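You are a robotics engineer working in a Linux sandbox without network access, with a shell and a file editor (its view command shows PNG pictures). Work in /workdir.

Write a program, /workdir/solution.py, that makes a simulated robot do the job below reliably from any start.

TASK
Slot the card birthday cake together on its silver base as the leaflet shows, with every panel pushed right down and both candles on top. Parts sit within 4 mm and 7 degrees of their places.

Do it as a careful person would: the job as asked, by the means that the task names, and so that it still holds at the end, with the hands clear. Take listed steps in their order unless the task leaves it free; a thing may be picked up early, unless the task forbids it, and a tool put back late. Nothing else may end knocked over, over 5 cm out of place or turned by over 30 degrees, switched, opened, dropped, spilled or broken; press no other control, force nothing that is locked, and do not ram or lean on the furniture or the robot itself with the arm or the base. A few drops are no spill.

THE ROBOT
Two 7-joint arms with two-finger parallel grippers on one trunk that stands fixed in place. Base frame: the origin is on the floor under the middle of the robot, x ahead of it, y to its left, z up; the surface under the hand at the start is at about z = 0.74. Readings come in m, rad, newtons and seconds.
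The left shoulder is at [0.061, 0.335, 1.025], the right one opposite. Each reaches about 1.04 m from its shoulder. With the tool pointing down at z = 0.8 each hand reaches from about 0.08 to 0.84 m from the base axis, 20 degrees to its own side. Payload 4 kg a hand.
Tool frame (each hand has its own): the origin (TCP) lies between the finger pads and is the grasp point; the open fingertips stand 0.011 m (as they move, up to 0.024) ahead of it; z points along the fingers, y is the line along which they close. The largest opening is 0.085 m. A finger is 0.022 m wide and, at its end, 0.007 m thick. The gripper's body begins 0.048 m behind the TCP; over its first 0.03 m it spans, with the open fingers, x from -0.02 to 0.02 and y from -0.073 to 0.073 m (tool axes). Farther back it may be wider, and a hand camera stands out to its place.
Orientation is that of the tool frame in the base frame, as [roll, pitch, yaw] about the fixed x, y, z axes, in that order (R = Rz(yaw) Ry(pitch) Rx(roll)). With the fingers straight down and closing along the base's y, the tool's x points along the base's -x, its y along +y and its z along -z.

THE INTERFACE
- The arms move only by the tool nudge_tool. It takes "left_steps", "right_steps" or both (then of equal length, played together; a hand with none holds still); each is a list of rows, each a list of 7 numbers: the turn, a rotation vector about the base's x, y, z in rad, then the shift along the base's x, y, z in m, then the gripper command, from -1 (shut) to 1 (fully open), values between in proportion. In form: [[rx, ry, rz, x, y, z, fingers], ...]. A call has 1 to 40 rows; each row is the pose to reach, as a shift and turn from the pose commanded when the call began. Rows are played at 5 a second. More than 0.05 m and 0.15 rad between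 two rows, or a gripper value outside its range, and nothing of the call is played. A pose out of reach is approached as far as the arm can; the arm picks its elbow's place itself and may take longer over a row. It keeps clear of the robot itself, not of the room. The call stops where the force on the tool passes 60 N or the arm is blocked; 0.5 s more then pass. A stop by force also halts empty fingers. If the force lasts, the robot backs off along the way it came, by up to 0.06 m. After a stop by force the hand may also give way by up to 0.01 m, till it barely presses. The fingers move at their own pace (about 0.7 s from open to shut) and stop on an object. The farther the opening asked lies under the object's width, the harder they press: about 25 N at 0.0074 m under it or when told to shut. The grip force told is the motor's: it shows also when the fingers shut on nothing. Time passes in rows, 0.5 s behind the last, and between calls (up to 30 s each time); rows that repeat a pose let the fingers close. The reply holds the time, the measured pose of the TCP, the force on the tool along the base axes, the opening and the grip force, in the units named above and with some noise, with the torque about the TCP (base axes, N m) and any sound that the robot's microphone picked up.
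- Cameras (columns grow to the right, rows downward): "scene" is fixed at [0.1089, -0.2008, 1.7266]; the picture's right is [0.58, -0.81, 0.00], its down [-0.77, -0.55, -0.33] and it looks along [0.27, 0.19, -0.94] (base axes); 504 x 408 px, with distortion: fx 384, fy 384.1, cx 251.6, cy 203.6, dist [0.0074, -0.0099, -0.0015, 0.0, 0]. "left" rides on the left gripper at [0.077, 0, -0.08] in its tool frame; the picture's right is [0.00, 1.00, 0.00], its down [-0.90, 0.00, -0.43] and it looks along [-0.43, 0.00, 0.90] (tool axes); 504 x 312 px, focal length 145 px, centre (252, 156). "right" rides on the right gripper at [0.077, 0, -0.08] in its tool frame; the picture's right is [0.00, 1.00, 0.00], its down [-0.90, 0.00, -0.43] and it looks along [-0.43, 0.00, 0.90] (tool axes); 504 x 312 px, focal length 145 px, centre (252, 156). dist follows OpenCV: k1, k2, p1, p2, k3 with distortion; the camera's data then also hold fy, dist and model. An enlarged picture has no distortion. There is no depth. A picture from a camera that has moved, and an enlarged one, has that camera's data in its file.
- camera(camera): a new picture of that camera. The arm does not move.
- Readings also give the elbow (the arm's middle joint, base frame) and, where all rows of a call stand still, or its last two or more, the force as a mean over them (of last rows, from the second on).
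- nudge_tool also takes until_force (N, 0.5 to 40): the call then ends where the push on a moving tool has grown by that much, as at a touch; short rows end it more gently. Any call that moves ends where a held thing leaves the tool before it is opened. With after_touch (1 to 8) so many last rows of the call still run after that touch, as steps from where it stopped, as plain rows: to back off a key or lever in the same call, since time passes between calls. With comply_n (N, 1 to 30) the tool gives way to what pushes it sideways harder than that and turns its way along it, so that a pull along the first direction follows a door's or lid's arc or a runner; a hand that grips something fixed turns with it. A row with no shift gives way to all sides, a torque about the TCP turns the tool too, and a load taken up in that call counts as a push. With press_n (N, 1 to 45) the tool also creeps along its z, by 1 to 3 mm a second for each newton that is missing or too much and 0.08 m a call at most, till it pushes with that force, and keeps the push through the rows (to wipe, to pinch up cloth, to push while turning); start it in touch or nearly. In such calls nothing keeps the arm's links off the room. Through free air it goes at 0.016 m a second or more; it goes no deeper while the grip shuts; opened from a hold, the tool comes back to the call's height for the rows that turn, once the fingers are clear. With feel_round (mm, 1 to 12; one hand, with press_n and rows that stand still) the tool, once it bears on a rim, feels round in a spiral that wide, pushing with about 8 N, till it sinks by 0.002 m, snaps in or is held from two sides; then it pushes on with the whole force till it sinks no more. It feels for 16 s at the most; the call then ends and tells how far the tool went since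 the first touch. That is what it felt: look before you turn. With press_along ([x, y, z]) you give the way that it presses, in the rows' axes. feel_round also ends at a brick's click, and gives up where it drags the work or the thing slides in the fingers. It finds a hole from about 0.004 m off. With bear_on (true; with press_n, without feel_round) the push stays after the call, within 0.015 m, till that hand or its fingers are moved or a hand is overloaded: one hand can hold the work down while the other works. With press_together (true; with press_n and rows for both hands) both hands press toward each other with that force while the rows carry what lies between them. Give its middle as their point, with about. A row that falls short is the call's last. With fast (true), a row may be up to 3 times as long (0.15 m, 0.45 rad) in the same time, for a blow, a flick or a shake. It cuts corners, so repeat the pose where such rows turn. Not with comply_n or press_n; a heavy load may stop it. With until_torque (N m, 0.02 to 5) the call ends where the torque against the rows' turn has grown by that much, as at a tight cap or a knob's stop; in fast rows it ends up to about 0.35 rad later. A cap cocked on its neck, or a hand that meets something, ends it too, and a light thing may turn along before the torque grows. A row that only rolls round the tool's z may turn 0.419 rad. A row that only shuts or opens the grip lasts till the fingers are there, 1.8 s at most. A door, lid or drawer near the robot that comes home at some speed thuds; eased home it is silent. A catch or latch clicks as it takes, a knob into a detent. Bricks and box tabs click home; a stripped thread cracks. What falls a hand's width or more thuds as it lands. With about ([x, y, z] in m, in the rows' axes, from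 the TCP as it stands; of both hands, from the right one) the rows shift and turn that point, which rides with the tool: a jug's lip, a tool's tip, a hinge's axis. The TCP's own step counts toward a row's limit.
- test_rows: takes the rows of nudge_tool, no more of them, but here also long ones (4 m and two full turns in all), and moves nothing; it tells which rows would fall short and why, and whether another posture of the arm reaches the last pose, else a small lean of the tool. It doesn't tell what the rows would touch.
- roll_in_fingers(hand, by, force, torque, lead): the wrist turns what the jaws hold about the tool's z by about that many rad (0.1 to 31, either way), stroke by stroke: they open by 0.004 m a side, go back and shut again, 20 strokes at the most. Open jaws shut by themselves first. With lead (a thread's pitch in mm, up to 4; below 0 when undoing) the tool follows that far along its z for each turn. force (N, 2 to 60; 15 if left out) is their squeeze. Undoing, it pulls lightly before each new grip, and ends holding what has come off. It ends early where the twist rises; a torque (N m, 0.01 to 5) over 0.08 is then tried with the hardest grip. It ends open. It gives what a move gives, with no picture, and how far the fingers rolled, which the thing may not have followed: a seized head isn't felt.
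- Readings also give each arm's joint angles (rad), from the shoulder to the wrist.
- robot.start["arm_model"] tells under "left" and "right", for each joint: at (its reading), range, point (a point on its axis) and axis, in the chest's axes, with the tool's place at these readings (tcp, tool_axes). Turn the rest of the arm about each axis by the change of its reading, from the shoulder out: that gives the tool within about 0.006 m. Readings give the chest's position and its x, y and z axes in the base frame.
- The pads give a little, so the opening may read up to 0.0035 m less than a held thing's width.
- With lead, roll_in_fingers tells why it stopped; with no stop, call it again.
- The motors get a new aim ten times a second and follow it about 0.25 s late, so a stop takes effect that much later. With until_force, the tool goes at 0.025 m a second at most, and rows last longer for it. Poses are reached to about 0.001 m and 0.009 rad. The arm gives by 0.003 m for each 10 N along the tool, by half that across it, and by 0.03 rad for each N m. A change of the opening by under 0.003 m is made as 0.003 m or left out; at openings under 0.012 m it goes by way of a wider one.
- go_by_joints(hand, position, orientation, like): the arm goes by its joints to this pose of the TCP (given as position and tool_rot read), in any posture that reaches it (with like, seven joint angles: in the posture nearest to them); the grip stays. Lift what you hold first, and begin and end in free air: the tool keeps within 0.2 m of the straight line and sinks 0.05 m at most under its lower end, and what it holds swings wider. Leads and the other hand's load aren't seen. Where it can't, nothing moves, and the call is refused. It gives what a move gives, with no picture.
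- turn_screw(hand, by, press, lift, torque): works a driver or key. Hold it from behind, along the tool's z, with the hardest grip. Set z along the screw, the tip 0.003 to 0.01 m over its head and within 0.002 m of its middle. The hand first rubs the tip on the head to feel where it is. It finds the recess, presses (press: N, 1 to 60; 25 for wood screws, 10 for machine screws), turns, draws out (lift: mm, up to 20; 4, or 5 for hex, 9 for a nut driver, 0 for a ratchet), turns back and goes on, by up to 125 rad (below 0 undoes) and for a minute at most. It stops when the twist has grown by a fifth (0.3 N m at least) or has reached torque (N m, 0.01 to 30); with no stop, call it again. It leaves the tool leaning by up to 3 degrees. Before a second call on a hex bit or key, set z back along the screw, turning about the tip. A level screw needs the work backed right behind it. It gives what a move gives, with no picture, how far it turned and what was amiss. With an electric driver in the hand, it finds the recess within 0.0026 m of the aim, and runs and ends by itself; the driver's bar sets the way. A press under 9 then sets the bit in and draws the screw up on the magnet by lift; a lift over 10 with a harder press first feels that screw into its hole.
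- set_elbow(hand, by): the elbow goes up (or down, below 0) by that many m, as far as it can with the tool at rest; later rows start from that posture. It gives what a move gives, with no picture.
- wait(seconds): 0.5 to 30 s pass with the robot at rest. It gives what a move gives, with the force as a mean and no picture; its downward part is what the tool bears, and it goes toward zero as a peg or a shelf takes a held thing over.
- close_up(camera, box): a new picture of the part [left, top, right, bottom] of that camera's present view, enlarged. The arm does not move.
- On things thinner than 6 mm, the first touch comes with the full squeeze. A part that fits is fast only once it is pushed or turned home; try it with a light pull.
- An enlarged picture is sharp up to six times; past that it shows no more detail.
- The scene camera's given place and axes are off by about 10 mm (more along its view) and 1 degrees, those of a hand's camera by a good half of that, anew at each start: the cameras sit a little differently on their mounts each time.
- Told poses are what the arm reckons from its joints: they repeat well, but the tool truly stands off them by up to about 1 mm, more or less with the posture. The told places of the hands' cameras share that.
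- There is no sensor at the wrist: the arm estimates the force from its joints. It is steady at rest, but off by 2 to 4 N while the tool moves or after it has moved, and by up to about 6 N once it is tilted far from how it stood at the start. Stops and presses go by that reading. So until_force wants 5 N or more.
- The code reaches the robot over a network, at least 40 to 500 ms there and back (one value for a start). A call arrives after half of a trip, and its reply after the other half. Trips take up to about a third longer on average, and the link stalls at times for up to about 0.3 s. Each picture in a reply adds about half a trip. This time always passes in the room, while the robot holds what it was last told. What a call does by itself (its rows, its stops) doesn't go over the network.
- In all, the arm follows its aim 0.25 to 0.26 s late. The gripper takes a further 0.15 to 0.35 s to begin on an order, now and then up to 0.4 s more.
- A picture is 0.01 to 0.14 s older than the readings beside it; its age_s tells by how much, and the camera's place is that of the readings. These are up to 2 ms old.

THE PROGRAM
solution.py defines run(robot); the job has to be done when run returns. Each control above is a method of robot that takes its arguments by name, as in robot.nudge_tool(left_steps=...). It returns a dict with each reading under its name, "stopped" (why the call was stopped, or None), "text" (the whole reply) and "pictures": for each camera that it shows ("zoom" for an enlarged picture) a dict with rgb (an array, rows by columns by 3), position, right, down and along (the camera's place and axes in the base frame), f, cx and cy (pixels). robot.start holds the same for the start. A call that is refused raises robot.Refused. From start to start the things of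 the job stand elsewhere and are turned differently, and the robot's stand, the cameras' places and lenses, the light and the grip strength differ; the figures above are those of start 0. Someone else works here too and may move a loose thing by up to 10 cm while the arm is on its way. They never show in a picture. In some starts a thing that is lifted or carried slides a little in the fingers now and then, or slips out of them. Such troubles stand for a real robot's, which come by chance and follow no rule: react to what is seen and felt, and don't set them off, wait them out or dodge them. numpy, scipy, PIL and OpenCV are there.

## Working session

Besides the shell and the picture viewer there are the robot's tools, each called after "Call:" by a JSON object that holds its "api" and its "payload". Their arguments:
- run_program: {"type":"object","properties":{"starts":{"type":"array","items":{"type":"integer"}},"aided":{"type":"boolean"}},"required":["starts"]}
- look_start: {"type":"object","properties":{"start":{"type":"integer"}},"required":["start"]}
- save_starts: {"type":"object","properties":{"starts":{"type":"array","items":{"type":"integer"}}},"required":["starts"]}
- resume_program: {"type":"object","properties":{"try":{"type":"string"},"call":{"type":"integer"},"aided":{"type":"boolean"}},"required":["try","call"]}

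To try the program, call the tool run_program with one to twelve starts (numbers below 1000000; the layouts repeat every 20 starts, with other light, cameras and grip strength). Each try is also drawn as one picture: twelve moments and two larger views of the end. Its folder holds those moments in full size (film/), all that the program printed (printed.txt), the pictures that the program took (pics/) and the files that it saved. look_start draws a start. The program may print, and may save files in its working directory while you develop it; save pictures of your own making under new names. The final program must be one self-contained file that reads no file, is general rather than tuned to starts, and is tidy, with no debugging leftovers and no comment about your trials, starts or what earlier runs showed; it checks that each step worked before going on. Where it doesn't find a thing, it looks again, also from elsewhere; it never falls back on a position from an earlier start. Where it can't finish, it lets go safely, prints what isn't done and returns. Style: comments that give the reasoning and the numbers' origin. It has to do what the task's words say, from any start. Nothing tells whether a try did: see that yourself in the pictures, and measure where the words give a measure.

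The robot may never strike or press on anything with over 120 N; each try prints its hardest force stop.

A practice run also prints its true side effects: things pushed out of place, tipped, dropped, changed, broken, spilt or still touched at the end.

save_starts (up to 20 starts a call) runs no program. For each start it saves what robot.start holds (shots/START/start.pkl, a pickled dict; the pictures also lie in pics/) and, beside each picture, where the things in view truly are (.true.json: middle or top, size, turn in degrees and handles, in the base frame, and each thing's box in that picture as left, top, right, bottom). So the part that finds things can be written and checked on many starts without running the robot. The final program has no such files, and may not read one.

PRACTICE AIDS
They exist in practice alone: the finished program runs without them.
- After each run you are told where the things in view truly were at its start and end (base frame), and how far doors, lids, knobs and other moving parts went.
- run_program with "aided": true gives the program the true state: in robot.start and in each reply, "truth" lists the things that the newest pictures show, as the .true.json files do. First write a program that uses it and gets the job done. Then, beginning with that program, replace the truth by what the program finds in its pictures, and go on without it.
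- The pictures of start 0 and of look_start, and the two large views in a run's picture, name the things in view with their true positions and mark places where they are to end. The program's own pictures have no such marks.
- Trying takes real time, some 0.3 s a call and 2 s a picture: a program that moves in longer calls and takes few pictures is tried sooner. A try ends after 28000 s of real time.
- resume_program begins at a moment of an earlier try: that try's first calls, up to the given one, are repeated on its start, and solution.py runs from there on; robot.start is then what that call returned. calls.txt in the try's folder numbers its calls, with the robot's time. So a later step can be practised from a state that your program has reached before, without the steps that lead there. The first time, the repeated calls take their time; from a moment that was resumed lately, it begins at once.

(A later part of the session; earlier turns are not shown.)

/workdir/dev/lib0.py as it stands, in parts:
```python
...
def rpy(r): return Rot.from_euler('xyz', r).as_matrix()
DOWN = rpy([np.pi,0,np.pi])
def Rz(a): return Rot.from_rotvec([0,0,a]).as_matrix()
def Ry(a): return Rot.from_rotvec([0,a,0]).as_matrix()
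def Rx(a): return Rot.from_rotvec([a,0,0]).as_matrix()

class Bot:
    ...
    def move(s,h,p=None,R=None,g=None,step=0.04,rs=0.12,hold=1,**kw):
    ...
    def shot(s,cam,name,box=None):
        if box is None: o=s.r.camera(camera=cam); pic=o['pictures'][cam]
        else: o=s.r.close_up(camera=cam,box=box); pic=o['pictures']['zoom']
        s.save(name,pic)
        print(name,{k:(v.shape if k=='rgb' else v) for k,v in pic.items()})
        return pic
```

```bash
cd /workdir; ls -R runs/002_start1; cat runs/002_start1/printed.txt | cut -c1-600 | head -60; cat runs/002_start1/calls.txt | cut -c1-200
```

```text
runs/002_start1:
base0.pkl
base0.png
base1.pkl
base1.png
calls.txt
cream0.pkl
cream0.png
cream1.pkl
cream1.png
film
film.png
leaf0.pkl
leaf0.png
leaf1.pkl
leaf1.png
pics
pink0.pkl
pink0.png
pink1.pkl
pink1.png
printed.txt
solution.py

runs/002_start1/film:
00_0s.png
01_0s.png
02_6s.png
03_6s.png
04_6s.png
05_6s.png
06_13s.png
07_13s.png
08_13s.png
09_13s.png
10_14s.png
11_14s.png

runs/002_start1/pics:
000_left.json
000_left.png
000_right.json
000_right.png
000_scene.json
000_scene.png
003_left.json
003_left.png
004_zoom.json
004_zoom.png
007_left.json
007_left.png
008_zoom.json
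008_zoom.png
011_left.json
011_left.png
012_zoom.json
012_zoom.png
016_right.json
016_right.png
017_zoom.json
017_zoom.png
['Refused', 'start']
[{'name': 'low pink card panel', 'centre': [0.328, 0.305, 0.771], 'size': [0.092, 0.002, 0.043], 'yaw': -90.0, 'tilt': 0, 'foot_top_z': [0.75, 0.793]}, {'name': 'medium pink card panel', 'centre': [0.497, 0.305, 0.785], 'size': [0.135, 0.002, 0.071], 'yaw': -90.0, 'tilt': 1, 'foot_top_z': [0.75, 0.821]}, {'name': 'tall pink card panel', 'centre': [0.553, 0.305, 0.798], 'size': [0.148, 0.002, 0.097], 'yaw': -90.0, 'tilt': 1, 'foot_top_z': [0.75, 0.847]}, {'name': 'medium pink card panel', 'centre': [0.441, 0.305, 0.785], 'size': [0.135, 0.002, 0.071], 'yaw': -90.0, 'tilt': 1, 'foot_top_z': [0.7
right -> [ 0.45 -0.3   1.1 ] [0.4498, -0.3001, 1.1002] [3.14, 0.002, -3.141] [0.6, 0.1, -1.0] 0.0851 1.6 []
clock: 1.6
left_position: [0.4682, 0.2762, 1.0176]
left_tool_rot: [-3.14, 0.0, -3.138]
left_ft_force: [0.0, 0.0, -1.5]
left_ft_torque: [-0.02, -0.04, -0.01]
left_width: 0.0851
left_grasp_force: 0.1
left_joint angles: [-0.641, 0.534, -1.206, 1.602, 0.508, 1.358, 2.51]
left_elbow: [0.2221, 0.4629, 1.3902]
right_position: [0.4498, -0.3001, 1.1002]
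right_tool_rot: [3.14, 0.002, -3.141]
right_ft_force: [0.6, 0.1, -1.0]
right_ft_torque: [0.04, 0.2, -0.03]
right_width: 0.0851
right_grasp_force: 0.0
right_joint angles: [-0.583, 0.288, -0.888, 1.456, 0.222, 1.501, 2.841]
right_elbow: [0.1508, -0.4001, 1.4299]
right joints allow a turn about the tool's z of: [6.109, -0.873]
chest position: [0.0, -0.0001, 1.0248]
chest axes: [[1.0, -0.0001, 0.0], [0.0001, 1.0, 0.0], [0.0, 0.0, 1.0]]
dict_keys(['stopped', 'text', 'clock', 'left_position', 'left_tool_rot', 'left_ft_force', 'left_ft_torque', 'left_width', 'left_grasp_force', 'left_joint angles', 'left_elbow', 'right_position', 'right_tool_rot', 'right_ft_force', 'right_ft_torque', 'right_width', 'right_grasp_force', 'right_joint angles', 'right_elbow', "right joints allow a turn about the tool's z of", 'chest position', 'chest axes', 'truth', 'pictures'])
left -> [0.52 0.06 1.  ] [0.5196, 0.0593, 0.9996] [3.14, 0.595, -3.14] [2.0, 2.6, -1.0] 0.0851 3.5 []
leaf0 {'position': array([0.4103, 0.0599, 1.023 ]), 'right': array([-0.0011,  1.    ,  0.001 ]), 'down': array([ 5.063e-01, -3.000e-04,  8.624e-01]), 'along': array([ 0.8624,  0.0014, -0.5063]), 'f': 144.6, 'cx': 252.0, 'cy': 156.0, 'age_s': 0.029, 'rgb': (312, 504, 3)}
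leaf1 {'position': array([0.4105, 0.0603, 1.023 ]), 'right': array([-1.4e-03,  1.0e+00,  5.0e-04]), 'down': array([5.060e-01, 2.000e-04, 8.626e-01]), 'along': array([ 0.8626,  0.0014, -0.506 ]), 'f': 265.4, 'cx': 252.0, 'cy': 231.2, 'age_s': 0.023, 'rgb': (312, 504, 3)}
left -> [0.465 0.015 0.86 ] [0.4647, 0.0144, 0.8595] [3.14, -0.003, -3.142] [0.1, 1.3, -0.1] 0.0851 5.9 []
base0 {'position': array([0.3874, 0.0151, 0.9402]), 'right': array([5.0e-04, 1.0e+00, 2.2e-03]), 'down': array([ 0.9045, -0.0014,  0.4265]), 'along': array([ 0.4265,  0.0018, -0.9045]), 'f': 144.6, 'cx': 252.0, 'cy': 156.0, 'age_s': 0.022, 'rgb': (312, 504, 3)}
base1 {'position': array([0.3874, 0.0151, 0.9403]), 'right': array([4.0e-04, 1.0e+00, 2.1e-03]), 'down': array([ 0.9044, -0.0013,  0.4267]), 'along': array([ 0.4267,  0.0018, -0.9044]), 'f': 322.2, 'cx': 252.0, 'cy': 213.9, 'age_s': 0.023, 'rgb': (312, 504, 3)}
left -> [0.3   0.305 0.9  ] [0.2996, 0.3053, 0.8991] [3.14, -0.001, -3.142] [-0.6, -0.8, -0.4] 0.0851 8.8 []
left -> [0.28  0.305 0.83 ] [0.2923, 0.3052, 0.8743] [3.138, 0.181, -3.14] [0.4, 1.3, -0.5] 0.0851 9.9 []
pink0 {'position': array([0.2017, 0.3051, 0.9396]), 'right': array([-0.0014,  1.    ,  0.0027]), 'down': array([ 8.103e-01, -4.000e-04,  5.861e-01]), 'along': array([ 0.5861,  0.0031, -0.8103]), 'f': 144.6, 'cx': 252.0, 'cy': 156.0, 'age_s': 0.04, 'rgb': (312, 504, 3)}
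pink1 {'position': array([0.2017, 0.305 , 0.9396]), 'right': array([-0.0014,  1.    ,  0.0026]), 'down': array([ 8.103e-01, -4.000e-04,  5.861e-01]), 'along': array([ 0.5861,  0.003 , -0.8103]), 'f': 322.2, 'cx': 252.0, 'cy': 213.9, 'age_s': 0.017, 'rgb': (312, 504, 3)}
right -> [ 0.3   -0.275  0.9  ] [0.2996, -0.275, 0.9004] [3.142, 0.0, -3.141] [-0.3, 0.2, 0.2] 0.0851 12.7 []
right -> [ 0.28  -0.275  0.83 ] [0.2924, -0.2746, 0.8736] [3.14, 0.19, 3.14] [-1.1, 0.3, 0.9] 0.0851 13.9 []
cream0 {'position': array([ 0.2016, -0.2735,  0.9381]), 'right': array([0.0022, 1.    , 0.0015]), 'down': array([ 0.8059, -0.0026,  0.592 ]), 'along': array([ 5.920e-01, -1.000e-04, -8.059e-01]), 'f': 144.6, 'cx': 252.0, 'cy': 156.0, 'age_s': 0.039, 'rgb': (312, 504, 3)}
cream1 {'position': array([ 0.2017, -0.2735,  0.9381]), 'right': array([0.0023, 1.    , 0.0015]), 'down': array([ 0.8059, -0.0028,  0.592 ]), 'along': array([ 5.920e-01, -2.000e-04, -8.059e-01]), 'f': 322.2, 'cx': 252.0, 'cy': 213.9, 'age_s': 0.039, 'rgb': (312, 504, 3)}
1 1.6 s nudge_tool
2 3.5 s nudge_tool
3 3.6 s camera
4 3.9 s close_up
5 5.9 s nudge_tool
6 6.0 s camera
7 6.1 s close_up
8 8.8 s nudge_tool
9 9.9 s nudge_tool
10 10.2 s camera
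11 10.3 s close_up
12 12.7 s nudge_tool
13 13.9 s nudge_tool
14 14.0 s camera
15 14.1 s close_up
```

View /workdir/runs/002_start1/film.png

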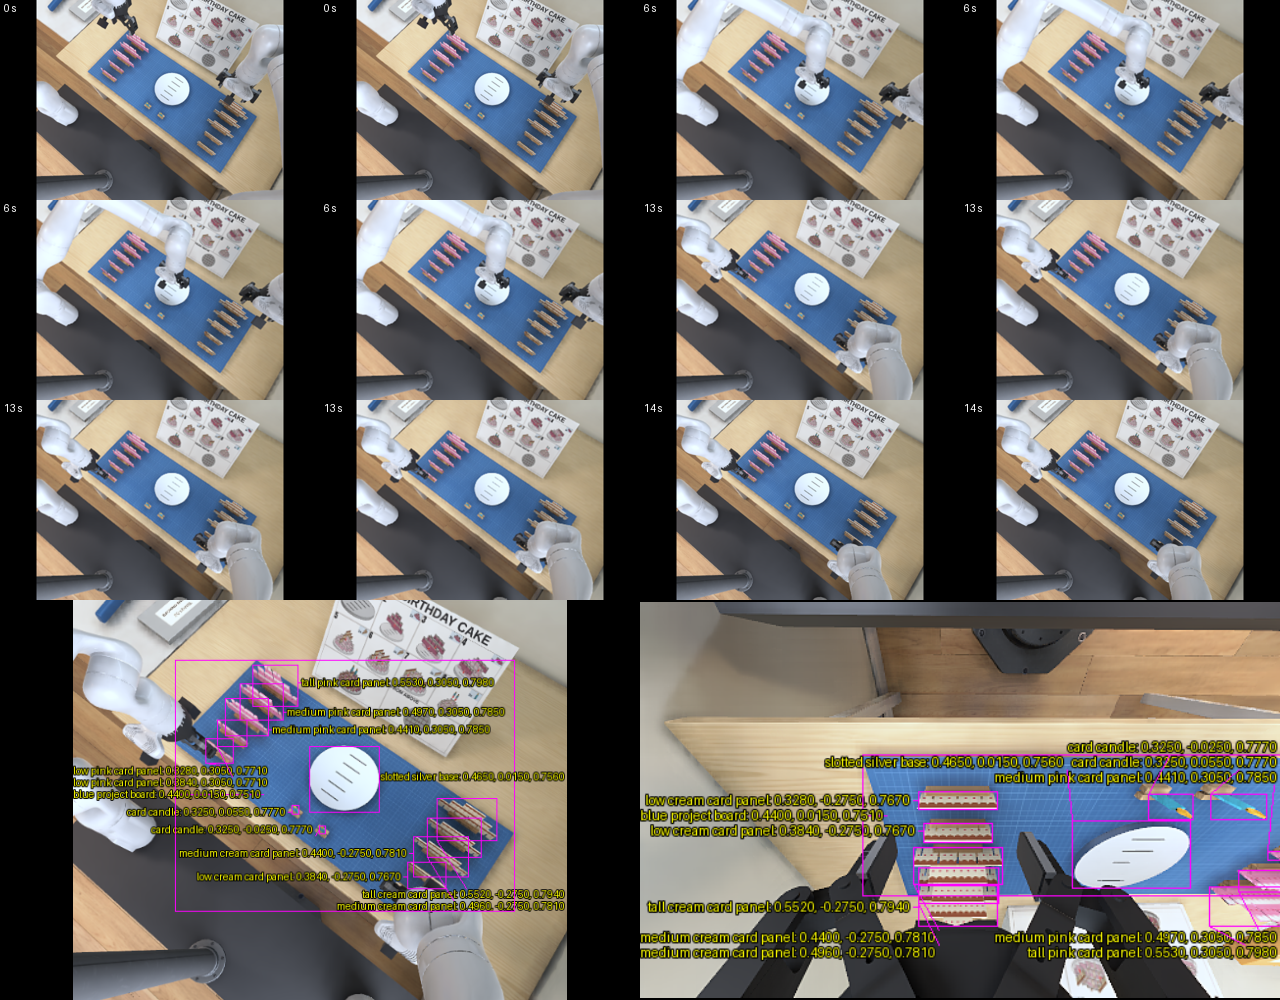

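```bash
cd /workdir/runs/002_start1; python3 -c "
import cv2,numpy as np
r=lambda n: cv2.rotate(cv2.imread(n+'.png'),cv2.ROTATE_180)
m=np.vstack([np.hstack([r(a+'0'),r(a+'1')]) for a in ['leaf','base','pink','cream']])
cv2.imwrite('../../view/a.png',cv2.resize(m,None,fx=1.5,fy=1.5,interpolation=cv2.INTER_CUBIC))
"
```

```text
(no output)
```

View /workdir/view/a.png

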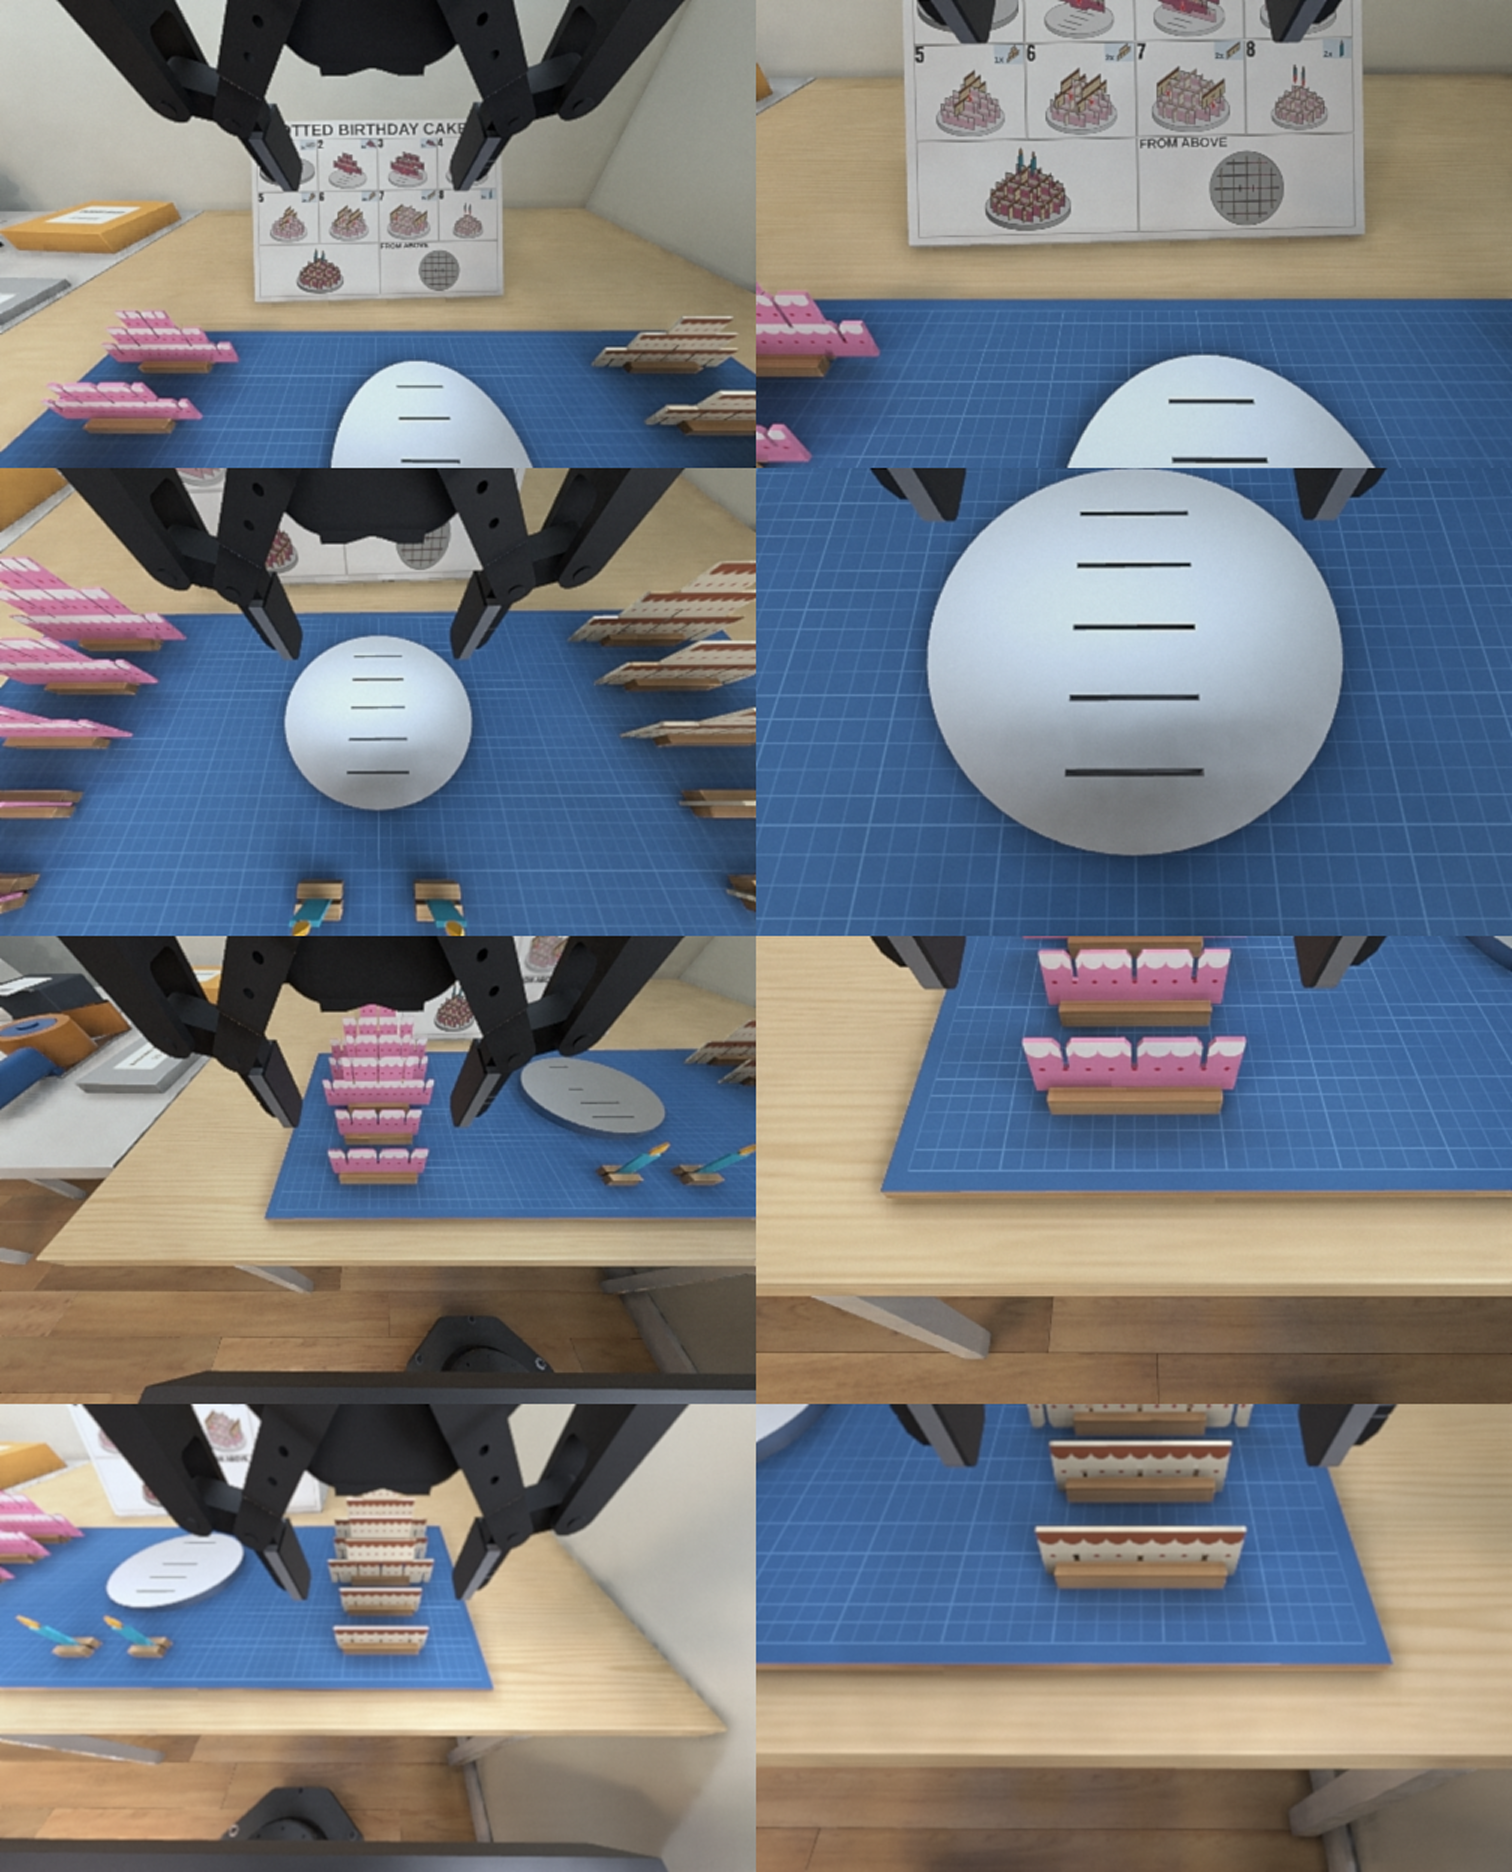

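```bash
cd /workdir; cat >> dev/lib0.py <<'EOF'

def proj(pic,P):
    d=np.atleast_2d(P)-pic['position']
    z=d@pic['along']
    return np.c_[pic['cx']+pic['f']*(d@pic['right'])/z, pic['cy']+pic['f']*(d@pic['down'])/z]
def campic(b,h):
    p=np.array(b.last[h+'_position']);R=rpy(b.last[h+'_tool_rot'])
    return dict(position=p+R@[0.077,0,-0.08],right=R@[0,1,0],down=R@[-0.9025,0,-0.4307],along=R@[-0.4307,0,0.9025],f=144.6,cx=252,cy=156)
def boxat(b,h,P,zoom):
    u,v=proj(campic(b,h),P)[0]; w=252/zoom; hh=156/zoom
    u=np.clip(u,w,504-w); v=np.clip(v,hh,312-hh)
    return [float(u-w),float(v-hh),float(u+w),float(v+hh)]
EOF
cat > dev/e2.py <<'EOF'
def run(robot):
    b=Bot(robot)
    b.move('right',[0.45,-0.3,1.1])
    b.move('left',[0.55,0.06,1.12],Ry(-0.9)@DOWN)
    b.move('left',[0.62,0.06,1.12],Ry(-0.9)@DOWN)
    b.shot('left','leaf0')
    # leaflet plane
    c=np.array([0.76,0.061,0.873]); up=np.array([0.193,0,0.265]); le=np.array([0,0.42,0])
    for i,v in enumerate([0.24,-0.03,-0.31]):
        for j,u in enumerate([0.36,0.12,-0.12,-0.36] if i<2 else [0.24,-0.24]):
            b.shot('left',f'l{i}{j}',boxat(b,'left',c+up*v+le*u,4.5))
EOF
cat dev/lib0.py dev/e2.py > solution.py
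```

```text
(no output)
```

Call:
{"api": "run_program", "payload": {"starts": [1]}}

```text
start 1: the program ran to its end; ended at 7 s after 14 calls; force stops 0; side effects: none; picture: runs/003_start1/film.png
truly, at the start (base frame, m): low pink card panel middle [0.328, 0.305, 0.771], turned -90.0 degrees; medium pink card panel middle [0.497, 0.305, 0.785], turned -90.0 degrees; tall pink card panel middle [0.553, 0.305, 0.798], turned -90.0 degrees; medium pink card panel middle [0.441, 0.305, 0.785], turned -90.0 degrees; low pink card panel middle [0.384, 0.305, 0.771], turned -90.0 degrees; low cream card panel middle [0.384, -0.275, 0.767], turned -90.0 degrees; medium cream card panel middle [0.44, -0.275, 0.781], turned -90.0 degrees; tall cream card panel middle [0.552, -0.275, 0.794], turned -90.0 degrees; medium cream card panel middle [0.496, -0.275, 0.781], turned -90.0 degrees; low cream card panel middle [0.328, -0.275, 0.767], turned -90.0 degrees; card candle middle [0.325, 0.055, 0.777], turned -90.0 degrees; card candle middle [0.325, -0.025, 0.777], turned -90.0 degrees; slotted silver base middle [0.465, 0.015, 0.756], turned -90.0 degrees; blue project board middle [0.44, 0.015, 0.751], turned -90.0 degrees; birthday cake leaflet middle [0.76, 0.061, 0.873], turned -88.0 degrees
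truly, at the end (base frame, m): low pink card panel middle [0.328, 0.305, 0.771], turned -90.0 degrees; medium pink card panel middle [0.497, 0.305, 0.785], turned -90.0 degrees; tall pink card panel middle [0.553, 0.305, 0.798], turned -90.0 degrees; medium pink card panel middle [0.441, 0.305, 0.785], turned -90.0 degrees; low pink card panel middle [0.384, 0.305, 0.771], turned -90.0 degrees; low cream card panel middle [0.384, -0.275, 0.767], turned -90.0 degrees; medium cream card panel middle [0.44, -0.275, 0.781], turned -90.0 degrees; tall cream card panel middle [0.552, -0.275, 0.794], turned -90.0 degrees; medium cream card panel middle [0.496, -0.275, 0.781], turned -90.0 degrees; low cream card panel middle [0.328, -0.275, 0.767], turned -90.0 degrees; card candle middle [0.325, 0.055, 0.777], turned -90.0 degrees; card candle middle [0.325, -0.025, 0.777], turned -90.0 degrees; birthday cake leaflet middle [0.76, 0.061, 0.873], turned -88.0 degrees; slotted silver base middle [0.465, 0.015, 0.756], turned -90.0 degrees; blue project board middle [0.44, 0.015, 0.751], turned -90.0 degrees
019, 1.    , 0.0017]), 'down': array([ 0.2266, -0.002 ,  0.974 ]), 'along': array([ 0.974 , -0.0015, -0.2266]), 'f': 650.7, 'cx': -47.7, 'cy': 356.5, 'age_s': 0.017, 'rgb': (312, 504, 3)}
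l01 {'position': array([0.5088, 0.0614, 1.1093]), 'right': array([0.002 , 1.    , 0.0016]), 'down': array([ 0.2264, -0.002 ,  0.974 ]), 'along': array([ 0.974 , -0.0016, -0.2264]), 'f': 650.7, 'cx': 152.1, 'cy': 356.0, 'age_s': 0.017, 'rgb': (312, 504, 3)}
l02 {'position': array([0.5087, 0.0613, 1.1094]), 'right': array([0.0021, 1.    , 0.0017]), 'down': array([ 0.2263, -0.0021,  0.9741]), 'along': array([ 0.9741, -0.0017, -0.2263]), 'f': 650.7, 'cx': 351.9, 'cy': 355.6, 'age_s': 0.018, 'rgb': (312, 504, 3)}
l03 {'position': array([0.5086, 0.0613, 1.1095]), 'right': array([0.0022, 1.    , 0.0017]), 'down': array([ 0.226 , -0.0022,  0.9741]), 'along': array([ 0.9741, -0.0018, -0.226 ]), 'f': 650.7, 'cx': 551.7, 'cy': 355.1, 'age_s': 0.026, 'rgb': (312, 504, 3)}
l10 {'position': array([0.5086, 0.0613, 1.1095]), 'right': array([0.0022, 1.    , 0.0017]), 'down': array([ 0.2259, -0.0021,  0.9742]), 'along': array([ 0.9742, -0.0018, -0.2259]), 'f': 650.7, 'cx': -82.4, 'cy': 560.8, 'age_s': 0.036, 'rgb': (312, 504, 3)}
l11 {'position': array([0.5086, 0.0613, 1.1095]), 'right': array([0.0021, 1.    , 0.0017]), 'down': array([ 0.2259, -0.0021,  0.9742]), 'along': array([ 0.9742, -0.0017, -0.2259]), 'f': 650.1, 'cx': 141.0, 'cy': 559.7, 'age_s': 0.036, 'rgb': (312, 504, 3)}
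l12 {'position': array([0.5086, 0.0613, 1.1095]), 'right': array([0.0021, 1.    , 0.0017]), 'down': array([ 0.2259, -0.0021,  0.9742]), 'along': array([ 0.9742, -0.0017, -0.2259]), 'f': 650.1, 'cx': 364.4, 'cy': 559.3, 'age_s': 0.047, 'rgb': (312, 504, 3)}
l13 {'position': array([0.5086, 0.0613, 1.1095]), 'right': array([0.0021, 1.    , 0.0017]), 'down': array([ 0.2259, -0.0021,  0.9742]), 'along': array([ 0.9742, -0.0017, -0.2259]), 'f': 650.7, 'cx': 587.7, 'cy': 559.0, 'age_s': 0.024, 'rgb': (312, 504, 3)}
l20 {'position': array([0.5086, 0.0613, 1.1095]), 'right': array([0.0022, 1.    , 0.0016]), 'down': array([ 0.2259, -0.0021,  0.9742]), 'along': array([ 0.9742, -0.0017, -0.2259]), 'f': 650.7, 'cx': -1.4, 'cy': 702.0, 'age_s': 0.035, 'rgb': (312, 504, 3)}
l21 {'position': array([0.5087, 0.0613, 1.1095]), 'right': array([0.0021, 1.    , 0.0017]), 'down': array([ 0.226 , -0.0021,  0.9741]), 'along': array([ 0.9741, -0.0017, -0.226 ]), 'f': 650.7, 'cx': 507.6, 'cy': 702.0, 'age_s': 0.022, 'rgb': (312, 504, 3)}
```

```bash
cd /workdir/runs/003_start1; python3 -c "
import cv2,numpy as np
r=lambda n: cv2.rotate(cv2.imread(n+'.png'),cv2.ROTATE_180)[:,92:412]
m=np.vstack([np.hstack([r(f'l{i}{j}') for j in range(4)]) for i in range(2)]+[np.hstack([r('l20'),r('l21'),r('leaf0'),r('leaf0')*0])])
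cv2.imwrite('../../view/a.png',cv2.resize(m,None,fx=1.5,fy=1.5,interpolation=cv2.INTER_CUBIC))
"
```

```text
(no output)
```

View /workdir/view/a.png

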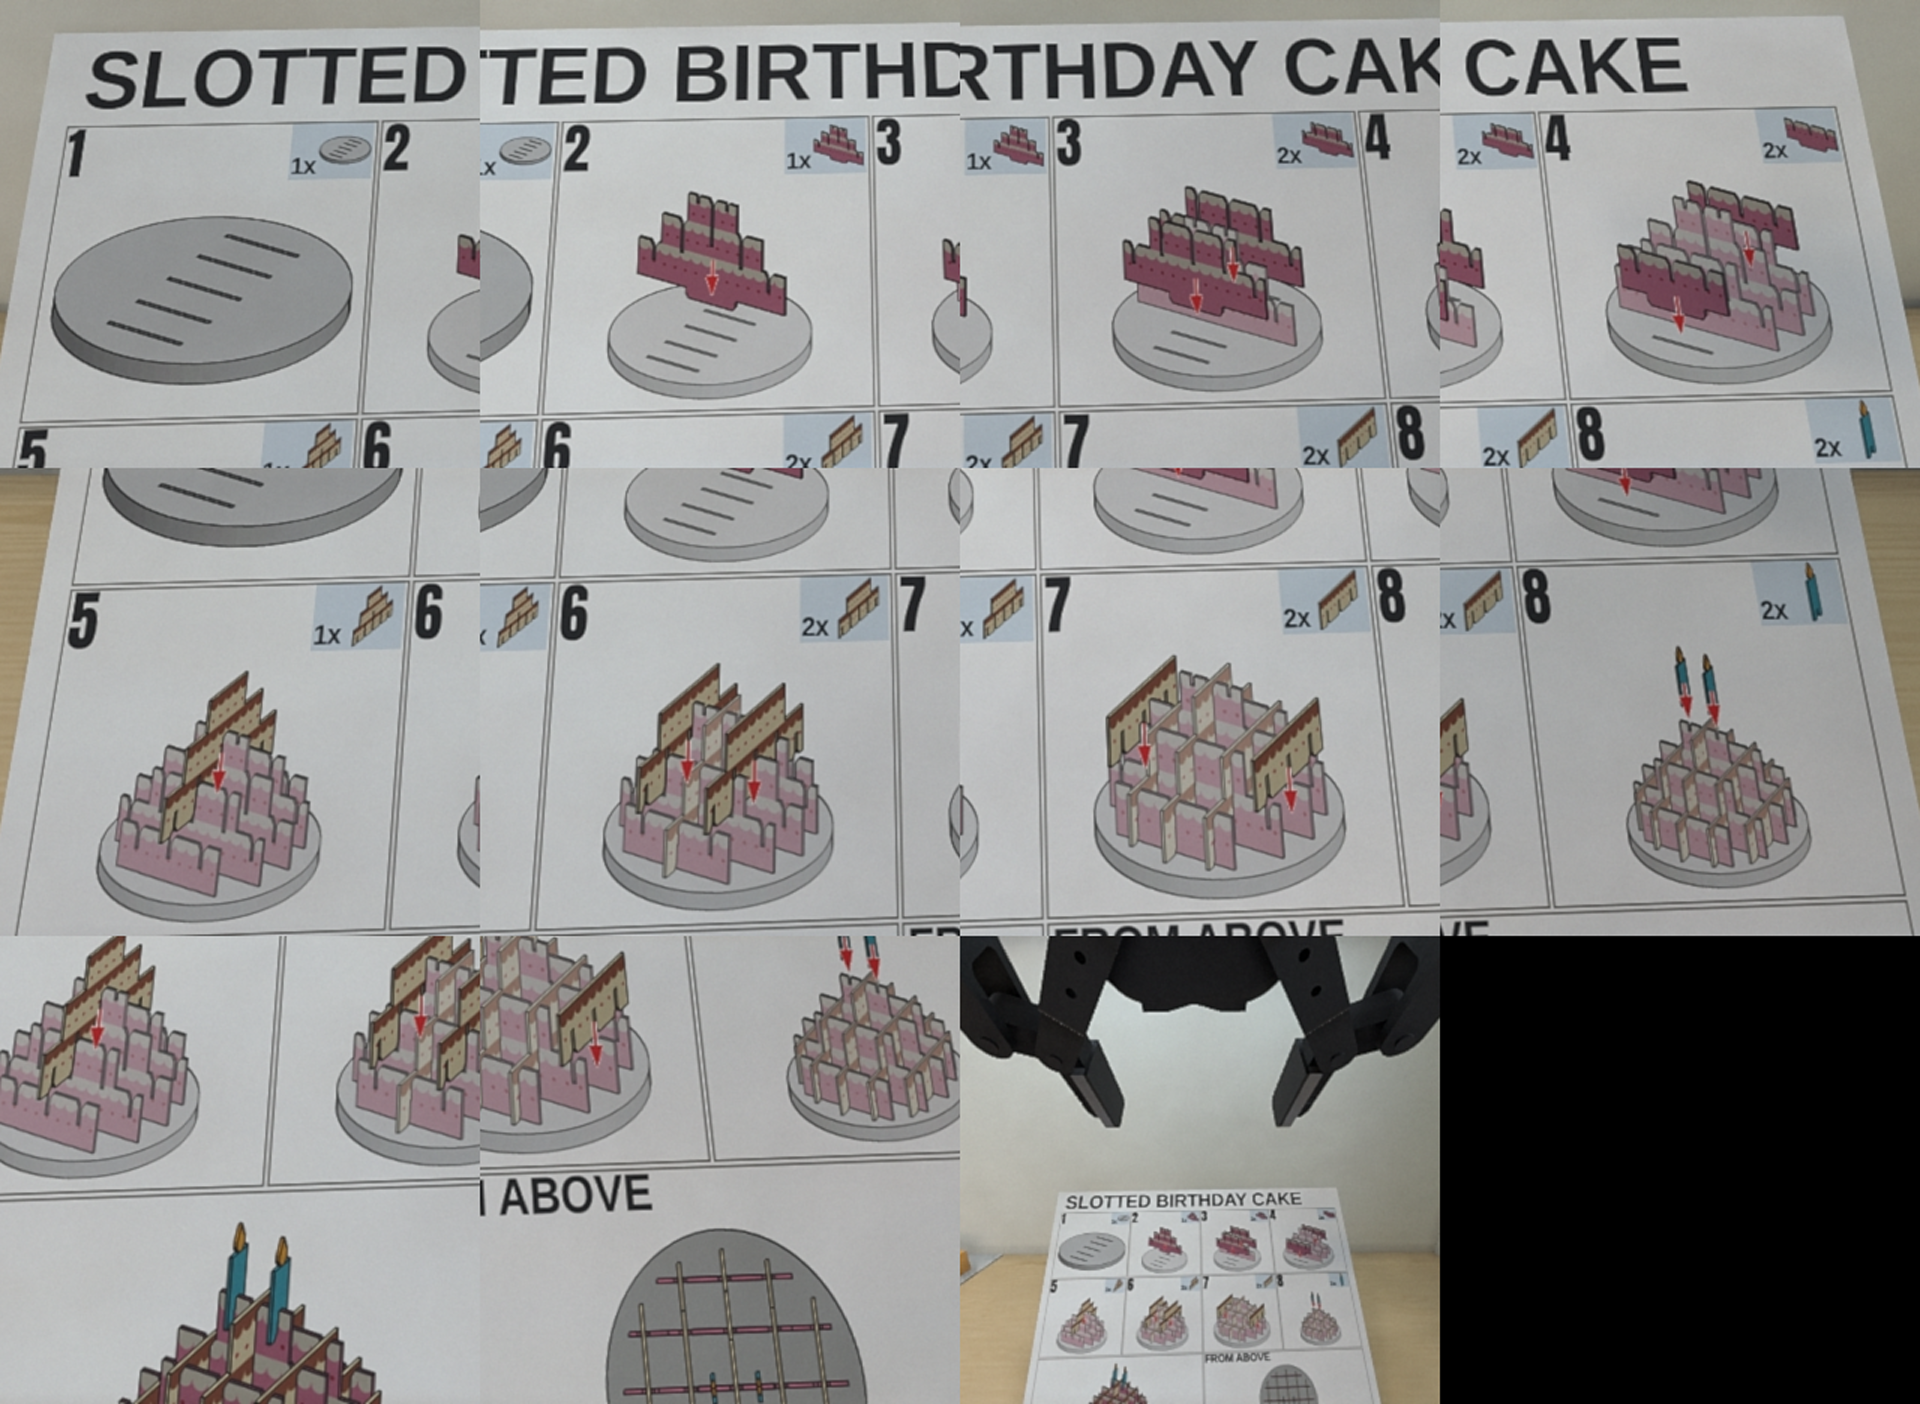

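```bash
cd /workdir; cat > dev/e3.py <<'EOF'
def gw(w): return 2*w/0.085-1
def run(robot):
    b=Bot(robot)
    RL=Rz(np.pi/2)@DOWN; RR=Rz(-np.pi/2)@DOWN
    # base close-ups
    b.move('right',[0.45,-0.3,1.1])
    b.move('left',[0.465,0.09,0.82],RL)
    b.shot('left','b0')
    for k,x in enumerate([0,0.028,0.056]):
        b.shot('left',f'b{k+1}',boxat(b,'left',[0.465+x,0.015,0.762],5))
    b.move('left',[0.465,0.2,0.95],RL,gw(0.03))
    def show(h,o,R,x,y,top,name,depth=0.015):
        b.move(h,[x,y,0.95],R,gw(0.025))
        b.move(h,[x,y,top-depth+0.024],step=0.025)
        r=b.move(h,g=-1,hold=4); print('grip',r[h+'_width'],r[h+'_grasp_force'])
        b.shot(h,name+'_own0')
        b.move(h,b.p[h]+[0,0,0.02],step=0.004)
        b.move(h,[x,y,0.97])
        s=1 if h=='left' else -1
        Rs=DOWN
        b.move(h,[0.45,s*0.04,0.97],Rs if h=='right' else Rz(np.pi)@DOWN)
        b.shot(h,name+'_own1')
        b.shot(h,name+'_own2',[168,20,336,200])
        Ro=Rx(s*0.75)@(RL if o=='left' else RR).copy()
        Ro=Rx(s*0.75)@Rz(np.pi/2*s)@DOWN if False else Ro
        return
    # observer: right hand, camera on the outer side looking to +y
    RO=Rx(0.7)@Rz(-3*np.pi/2)@DOWN
    b.move('right',[0.45,-0.3,1.1],RR)
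    b.move('right',[0.45,-0.3,1.1],Rz(-np.pi*0.99)@DOWN)
    b.move('right',[0.45,-0.3,1.1],Rz(-np.pi*1.5)@DOWN)
    b.move('right',[0.45,-0.08,1.0],RO)
    def look(x,y,top,H,name,h='left',o='right',depth=0.015):
        R=RL if h=='left' else RR
        b.move(h,[x,y,0.95],R,gw(0.025))
        zg=top-depth+0.024
        b.move(h,[x,y,zg],step=0.025)
        r=b.move(h,g=-1,hold=4); print('grip',r[h+'_width'],r[h+'_grasp_force'])
        b.shot(h,name+'_own0')
        b.move(h,b.p[h]+[0,0,0.02],step=0.004)
        b.move(h,[x,y,0.97])
        s=1 if h=='left' else -1
        b.move(h,[0.45,0.015+s*0.06,0.95],DOWN)
        b.shot(h,name+'_own1')
        b.shot(o,name+'_0')
        c=b.p[h]+[0,0,-0.024+depth-H/2]
        b.shot(o,name+'_1',boxat(b,o,c,2.6))
        b.shot(o,name+'_2',boxat(b,o,c+[0,0,0.08],2.6))
        b.move(h,[x,y,0.97],R)
        b.move(h,[x,y,zg+0.02])
        b.move(h,[x,y,zg],step=0.003,until_force=8)
        b.move(h,g=gw(0.025),hold=3)
        b.move(h,[x,y,0.95])
    look(0.5528,0.305,0.847,0.097,'tp')
    look(0.4966,0.305,0.821,0.071,'mp')
    look(0.328,0.305,0.793,0.043,'lp')
    look(0.325,0.055,0.804,0.054,'ca',depth=0.02) if False else None
EOF
cat dev/lib0.py dev/e3.py > solution.py; sed -i 's/^        print(name,{k.*$//' solution.py dev/lib0.py
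```

```text
(no output)
```

Call:
{"api": "run_program", "payload": {"starts": [1], "aided": true}}

```text
start 1: the program ran to its end; ended at 91 s after 59 calls; force stops 0; side effects: none; picture: runs/004_start1/film.png
truly, at the start (base frame, m): low pink card panel middle [0.328, 0.305, 0.771], turned -90.0 degrees; medium pink card panel middle [0.497, 0.305, 0.785], turned -90.0 degrees; tall pink card panel middle [0.553, 0.305, 0.798], turned -90.0 degrees; medium pink card panel middle [0.441, 0.305, 0.785], turned -90.0 degrees; low pink card panel middle [0.384, 0.305, 0.771], turned -90.0 degrees; low cream card panel middle [0.384, -0.275, 0.767], turned -90.0 degrees; medium cream card panel middle [0.44, -0.275, 0.781], turned -90.0 degrees; tall cream card panel middle [0.552, -0.275, 0.794], turned -90.0 degrees; medium cream card panel middle [0.496, -0.275, 0.781], turned -90.0 degrees; low cream card panel middle [0.328, -0.275, 0.767], turned -90.0 degrees; card candle middle [0.325, 0.055, 0.777], turned -90.0 degrees; card candle middle [0.325, -0.025, 0.777], turned -90.0 degrees; slotted silver base middle [0.465, 0.015, 0.756], turned -90.0 degrees; blue project board middle [0.44, 0.015, 0.751], turned -90.0 degrees; birthday cake leaflet middle [0.76, 0.061, 0.873], turned -88.0 degrees
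truly, at the end (base frame, m): low pink card panel middle [0.327, 0.305, 0.771], turned -90.0 degrees; medium pink card panel middle [0.496, 0.306, 0.785], turned -90.0 degrees; tall pink card panel middle [0.553, 0.305, 0.798], turned -90.0 degrees; medium pink card panel middle [0.441, 0.305, 0.785], turned -90.0 degrees; low pink card panel middle [0.384, 0.305, 0.771], turned -90.0 degrees; low cream card panel middle [0.384, -0.275, 0.767], turned -90.0 degrees; medium cream card panel middle [0.44, -0.275, 0.781], turned -90.0 degrees; tall cream card panel middle [0.552, -0.275, 0.794], turned -90.0 degrees; medium cream card panel middle [0.496, -0.275, 0.781], turned -90.0 degrees; low cream card panel middle [0.328, -0.275, 0.767], turned -90.0 degrees; card candle middle [0.325, 0.055, 0.777], turned -90.0 degrees; card candle middle [0.325, -0.025, 0.777], turned -90.0 degrees; slotted silver base middle [0.465, 0.015, 0.756], turned -90.0 degrees; blue project board middle [0.44, 0.015, 0.751], turned -90.0 degrees; birthday cake leaflet middle [0.76, 0.061, 0.873], turned -88.0 degrees
> [0.4966 0.305  0.83  ] [0.4965, 0.3044, 0.8297] [-3.14, -0.002, -1.572] [0.2, 0.9, 0.6] 0.0248 46.2 []
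left -> [0.4966 0.305  0.83  ] [0.4965, 0.3044, 0.8297] [-3.14, -0.002, -1.572] [-0.1, 0.9, 0.7] 0.0024 48.4 []
grip 0.0024 37.2
left -> [0.4966 0.305  0.85  ] [0.4967, 0.3049, 0.85] [-3.14, -0.002, -1.572] [-0.7, 0.0, -0.5] 0.0024 50.5 []
left -> [0.4966 0.305  0.97  ] [0.4964, 0.3052, 0.9704] [-3.14, -0.004, -1.572] [-0.9, -0.2, -1.1] 0.0024 51.9 []
left -> [0.45  0.075 0.95 ] [0.4499, 0.0754, 0.9497] [-3.141, -0.002, -3.138] [-0.4, 0.8, -0.9] 0.0024 55.4 []
left -> [0.4966 0.305  0.97  ] [0.4962, 0.305, 0.9701] [-3.138, -0.004, -1.574] [0.1, 0.1, -1.3] 0.0024 59.4 []
left -> [0.4966 0.305  0.85  ] [0.4968, 0.3046, 0.8499] [-3.138, -0.004, -1.576] [-0.4, 0.1, 0.0] 0.0024 60.8 []
left -> [0.4966 0.305  0.83  ] [0.4969, 0.3045, 0.8326] [-3.14, 0.001, -1.574] [-1.6, 0.4, 5.3] 0.0024 62.9 []
left -> [0.4966 0.305  0.83  ] [0.4969, 0.3044, 0.8327] [-3.14, 0.001, -1.574] [-0.1, 0.6, 0.1] 0.0248 65.1 []
left -> [0.4966 0.305  0.95  ] [0.4968, 0.305, 0.9504] [-3.138, 0.001, -1.574] [1.2, -1.1, 0.0] 0.0248 66.5 []
left -> [0.328 0.305 0.95 ] [0.3282, 0.3052, 0.9499] [-3.138, 0.001, -1.574] [-1.4, 0.7, 0.3] 0.0248 68.2 []
left -> [0.328 0.305 0.802] [0.3275, 0.3048, 0.8022] [-3.141, 0.001, -1.574] [-0.6, 1.5, 0.3] 0.0248 70.2 []
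left -> [0.328 0.305 0.802] [0.328, 0.3049, 0.8023] [-3.138, 0.002, -1.571] [1.8, 1.8, 0.0] 0.0024 72.4 []
grip 0.0024 37.2
left -> [0.328 0.305 0.822] [0.3276, 0.3048, 0.8217] [-3.141, 0.002, -1.574] [1.1, -0.2, -0.6] 0.0024 74.4 []
left -> [0.328 0.305 0.97 ] [0.3276, 0.3046, 0.9694] [-3.141, 0.002, -1.574] [-0.5, -0.3, 0.3] 0.0024 76.0 []
left -> [0.45  0.075 0.95 ] [0.4494, 0.0747, 0.95] [3.141, 0.002, -3.14] [-0.4, -1.1, -1.6] 0.0024 79.7 []
left -> [0.328 0.305 0.97 ] [0.3279, 0.3048, 0.9699] [-3.14, 0.0, -1.575] [-0.1, -0.7, 0.2] 0.0024 83.7 []
left -> [0.328 0.305 0.822] [0.3278, 0.3046, 0.8223] [-3.14, 0.0, -1.577] [-0.9, 0.7, -0.6] 0.0024 85.3 []
STOP stopped in row 8 (left hand): the force on the tool changed by as much as was asked; the commanded pose now lies on the row's line, as far along as the tool got
left -> [0.328 0.305 0.802] [0.3284, 0.3046, 0.8049] [-3.14, 0.0, -1.575] [0.6, 0.4, -0.4] 0.0024 87.4 []
left -> [0.3284 0.3046 0.8049] [0.3284, 0.3046, 0.8049] [-3.14, 0.0, -1.575] [0.1, 0.6, -0.4] 0.0248 89.4 []
left -> [0.328 0.305 0.95 ] [0.3282, 0.3047, 0.9504] [-3.138, 0.0, -1.575] [-0.4, 0.7, -0.2] 0.0248 90.9 []
```

```bash
cd /workdir/runs/004_start1; head -32 printed.txt | cut -c1-200; python3 -c "
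import cv2,numpy as np
r=lambda n: cv2.rotate(cv2.imread(n+'.png'),cv2.ROTATE_180)
m=np.vstack([np.hstack([r(f'{a}_{j}') for j in ['own0','0','1','2']]) for a in ['tp','mp','lp']]+[np.hstack([r('b0'),r('b1'),r('b2'),r('b3')])])
cv2.imwrite('../../view/a.png',m)
"
```

```text
right -> [ 0.45 -0.3   1.1 ] [0.4503, -0.3, 1.1004] [3.14, 0.002, -3.141] [0.6, 0.0, -1.4] 0.0851 1.6 []
left -> [0.465 0.09  0.82 ] [0.4649, 0.0896, 0.8196] [3.138, 0.002, -1.573] [-1.0, 0.4, -0.4] 0.0851 5.1 []
left -> [0.465 0.2   0.95 ] [0.4652, 0.1997, 0.95] [3.138, -0.001, -1.567] [-0.3, 0.2, -0.7] 0.0304 7.3 []
right -> [ 0.45 -0.3   1.1 ] [0.4499, -0.2996, 1.0996] [-3.14, -0.002, 1.571] [1.9, 0.6, 0.8] 0.0851 10.9 []
right -> [ 0.45 -0.3   1.1 ] [0.4497, -0.3002, 1.1004] [-3.14, 0.004, 0.028] [-0.2, -0.5, -0.4] 0.0851 14.3 []
right -> [ 0.45 -0.3   1.1 ] [0.45, -0.3002, 1.1] [-3.142, 0.0, -1.576] [2.3, 0.3, 1.5] 0.0851 17.8 []
right -> [ 0.45 -0.08  1.  ] [0.4497, -0.0805, 1.0002] [3.139, 0.698, -1.576] [1.8, 0.2, -0.9] 0.0851 20.0 []
left -> [0.5528 0.305  0.95  ] [0.5524, 0.3054, 0.95] [3.14, 0.0, -1.571] [0.6, -0.5, 1.3] 0.0253 21.6 []
left -> [0.5528 0.305  0.856 ] [0.5526, 0.3045, 0.8562] [3.14, 0.0, -1.571] [1.5, 0.8, -0.9] 0.0253 23.1 []
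left -> [0.5528 0.305  0.856 ] [0.5526, 0.3046, 0.8564] [3.14, 0.0, -1.571] [1.5, 0.8, -0.8] 0.0024 25.3 []
grip 0.0024 37.0
left -> [0.5528 0.305  0.876 ] [0.5527, 0.3052, 0.8764] [-3.141, 0.0, -1.571] [-0.2, -0.3, -0.7] 0.0024 27.4 []
left -> [0.5528 0.305  0.97  ] [0.5529, 0.3046, 0.97] [3.14, 0.0, -1.571] [-0.6, -0.1, -1.3] 0.0024 28.7 []
left -> [0.45  0.075 0.95 ] [0.4497, 0.0752, 0.9498] [3.138, 0.0, 3.138] [0.5, 0.6, -0.3] 0.0024 32.3 []
left -> [0.5528 0.305  0.97  ] [0.5525, 0.3054, 0.9694] [-3.14, -0.004, -1.57] [0.9, 1.2, -0.5] 0.0024 36.3 []
left -> [0.5528 0.305  0.876 ] [0.5521, 0.3049, 0.876] [-3.138, -0.004, -1.572] [0.1, 0.1, -1.7] 0.0024 37.6 []
left -> [0.5528 0.305  0.856 ] [0.5527, 0.3049, 0.8561] [-3.14, -0.002, -1.572] [-0.6, 0.8, 1.2] 0.0024 39.8 []
left -> [0.5528 0.305  0.856 ] [0.5527, 0.3049, 0.8561] [-3.138, -0.002, -1.572] [-0.4, 0.8, 0.3] 0.0248 41.8 []
left -> [0.5528 0.305  0.95  ] [0.5522, 0.3047, 0.9503] [-3.138, -0.004, -1.572] [-0.4, 0.1, 1.7] 0.0248 43.1 []
left -> [0.4966 0.305  0.95  ] [0.497, 0.3048, 0.9497] [-3.138, -0.002, -1.572] [0.8, -0.1, 0.0] 0.0248 44.3 []
left -> [0.4966 0.305  0.83  ] [0.4965, 0.3044, 0.8297] [-3.14, -0.002, -1.572] [0.2, 0.9, 0.6] 0.0248 46.2 []
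left -> [0.4966 0.305  0.83  ] [0.4965, 0.3044, 0.8297] [-3.14, -0.002, -1.572] [-0.1, 0.9, 0.7] 0.0024 48.4 []
grip 0.0024 37.2
left -> [0.4966 0.305  0.85  ] [0.4967, 0.3049, 0.85] [-3.14, -0.002, -1.572] [-0.7, 0.0, -0.5] 0.0024 50.5 []
left -> [0.4966 0.305  0.97  ] [0.4964, 0.3052, 0.9704] [-3.14, -0.004, -1.572] [-0.9, -0.2, -1.1] 0.0024 51.9 []
left -> [0.45  0.075 0.95 ] [0.4499, 0.0754, 0.9497] [-3.141, -0.002, -3.138] [-0.4, 0.8, -0.9] 0.0024 55.4 []
left -> [0.4966 0.305  0.97  ] [0.4962, 0.305, 0.9701] [-3.138, -0.004, -1.574] [0.1, 0.1, -1.3] 0.0024 59.4 []
left -> [0.4966 0.305  0.85  ] [0.4968, 0.3046, 0.8499] [-3.138, -0.004, -1.576] [-0.4, 0.1, 0.0] 0.0024 60.8 []
left -> [0.4966 0.305  0.83  ] [0.4969, 0.3045, 0.8326] [-3.14, 0.001, -1.574] [-1.6, 0.4, 5.3] 0.0024 62.9 []
left -> [0.4966 0.305  0.83  ] [0.4969, 0.3044, 0.8327] [-3.14, 0.001, -1.574] [-0.1, 0.6, 0.1] 0.0248 65.1 []
left -> [0.4966 0.305  0.95  ] [0.4968, 0.305, 0.9504] [-3.138, 0.001, -1.574] [1.2, -1.1, 0.0] 0.0248 66.5 []
left -> [0.328 0.305 0.95 ] [0.3282, 0.3052, 0.9499] [-3.138, 0.001, -1.574] [-1.4, 0.7, 0.3] 0.0248 68.2 []
```

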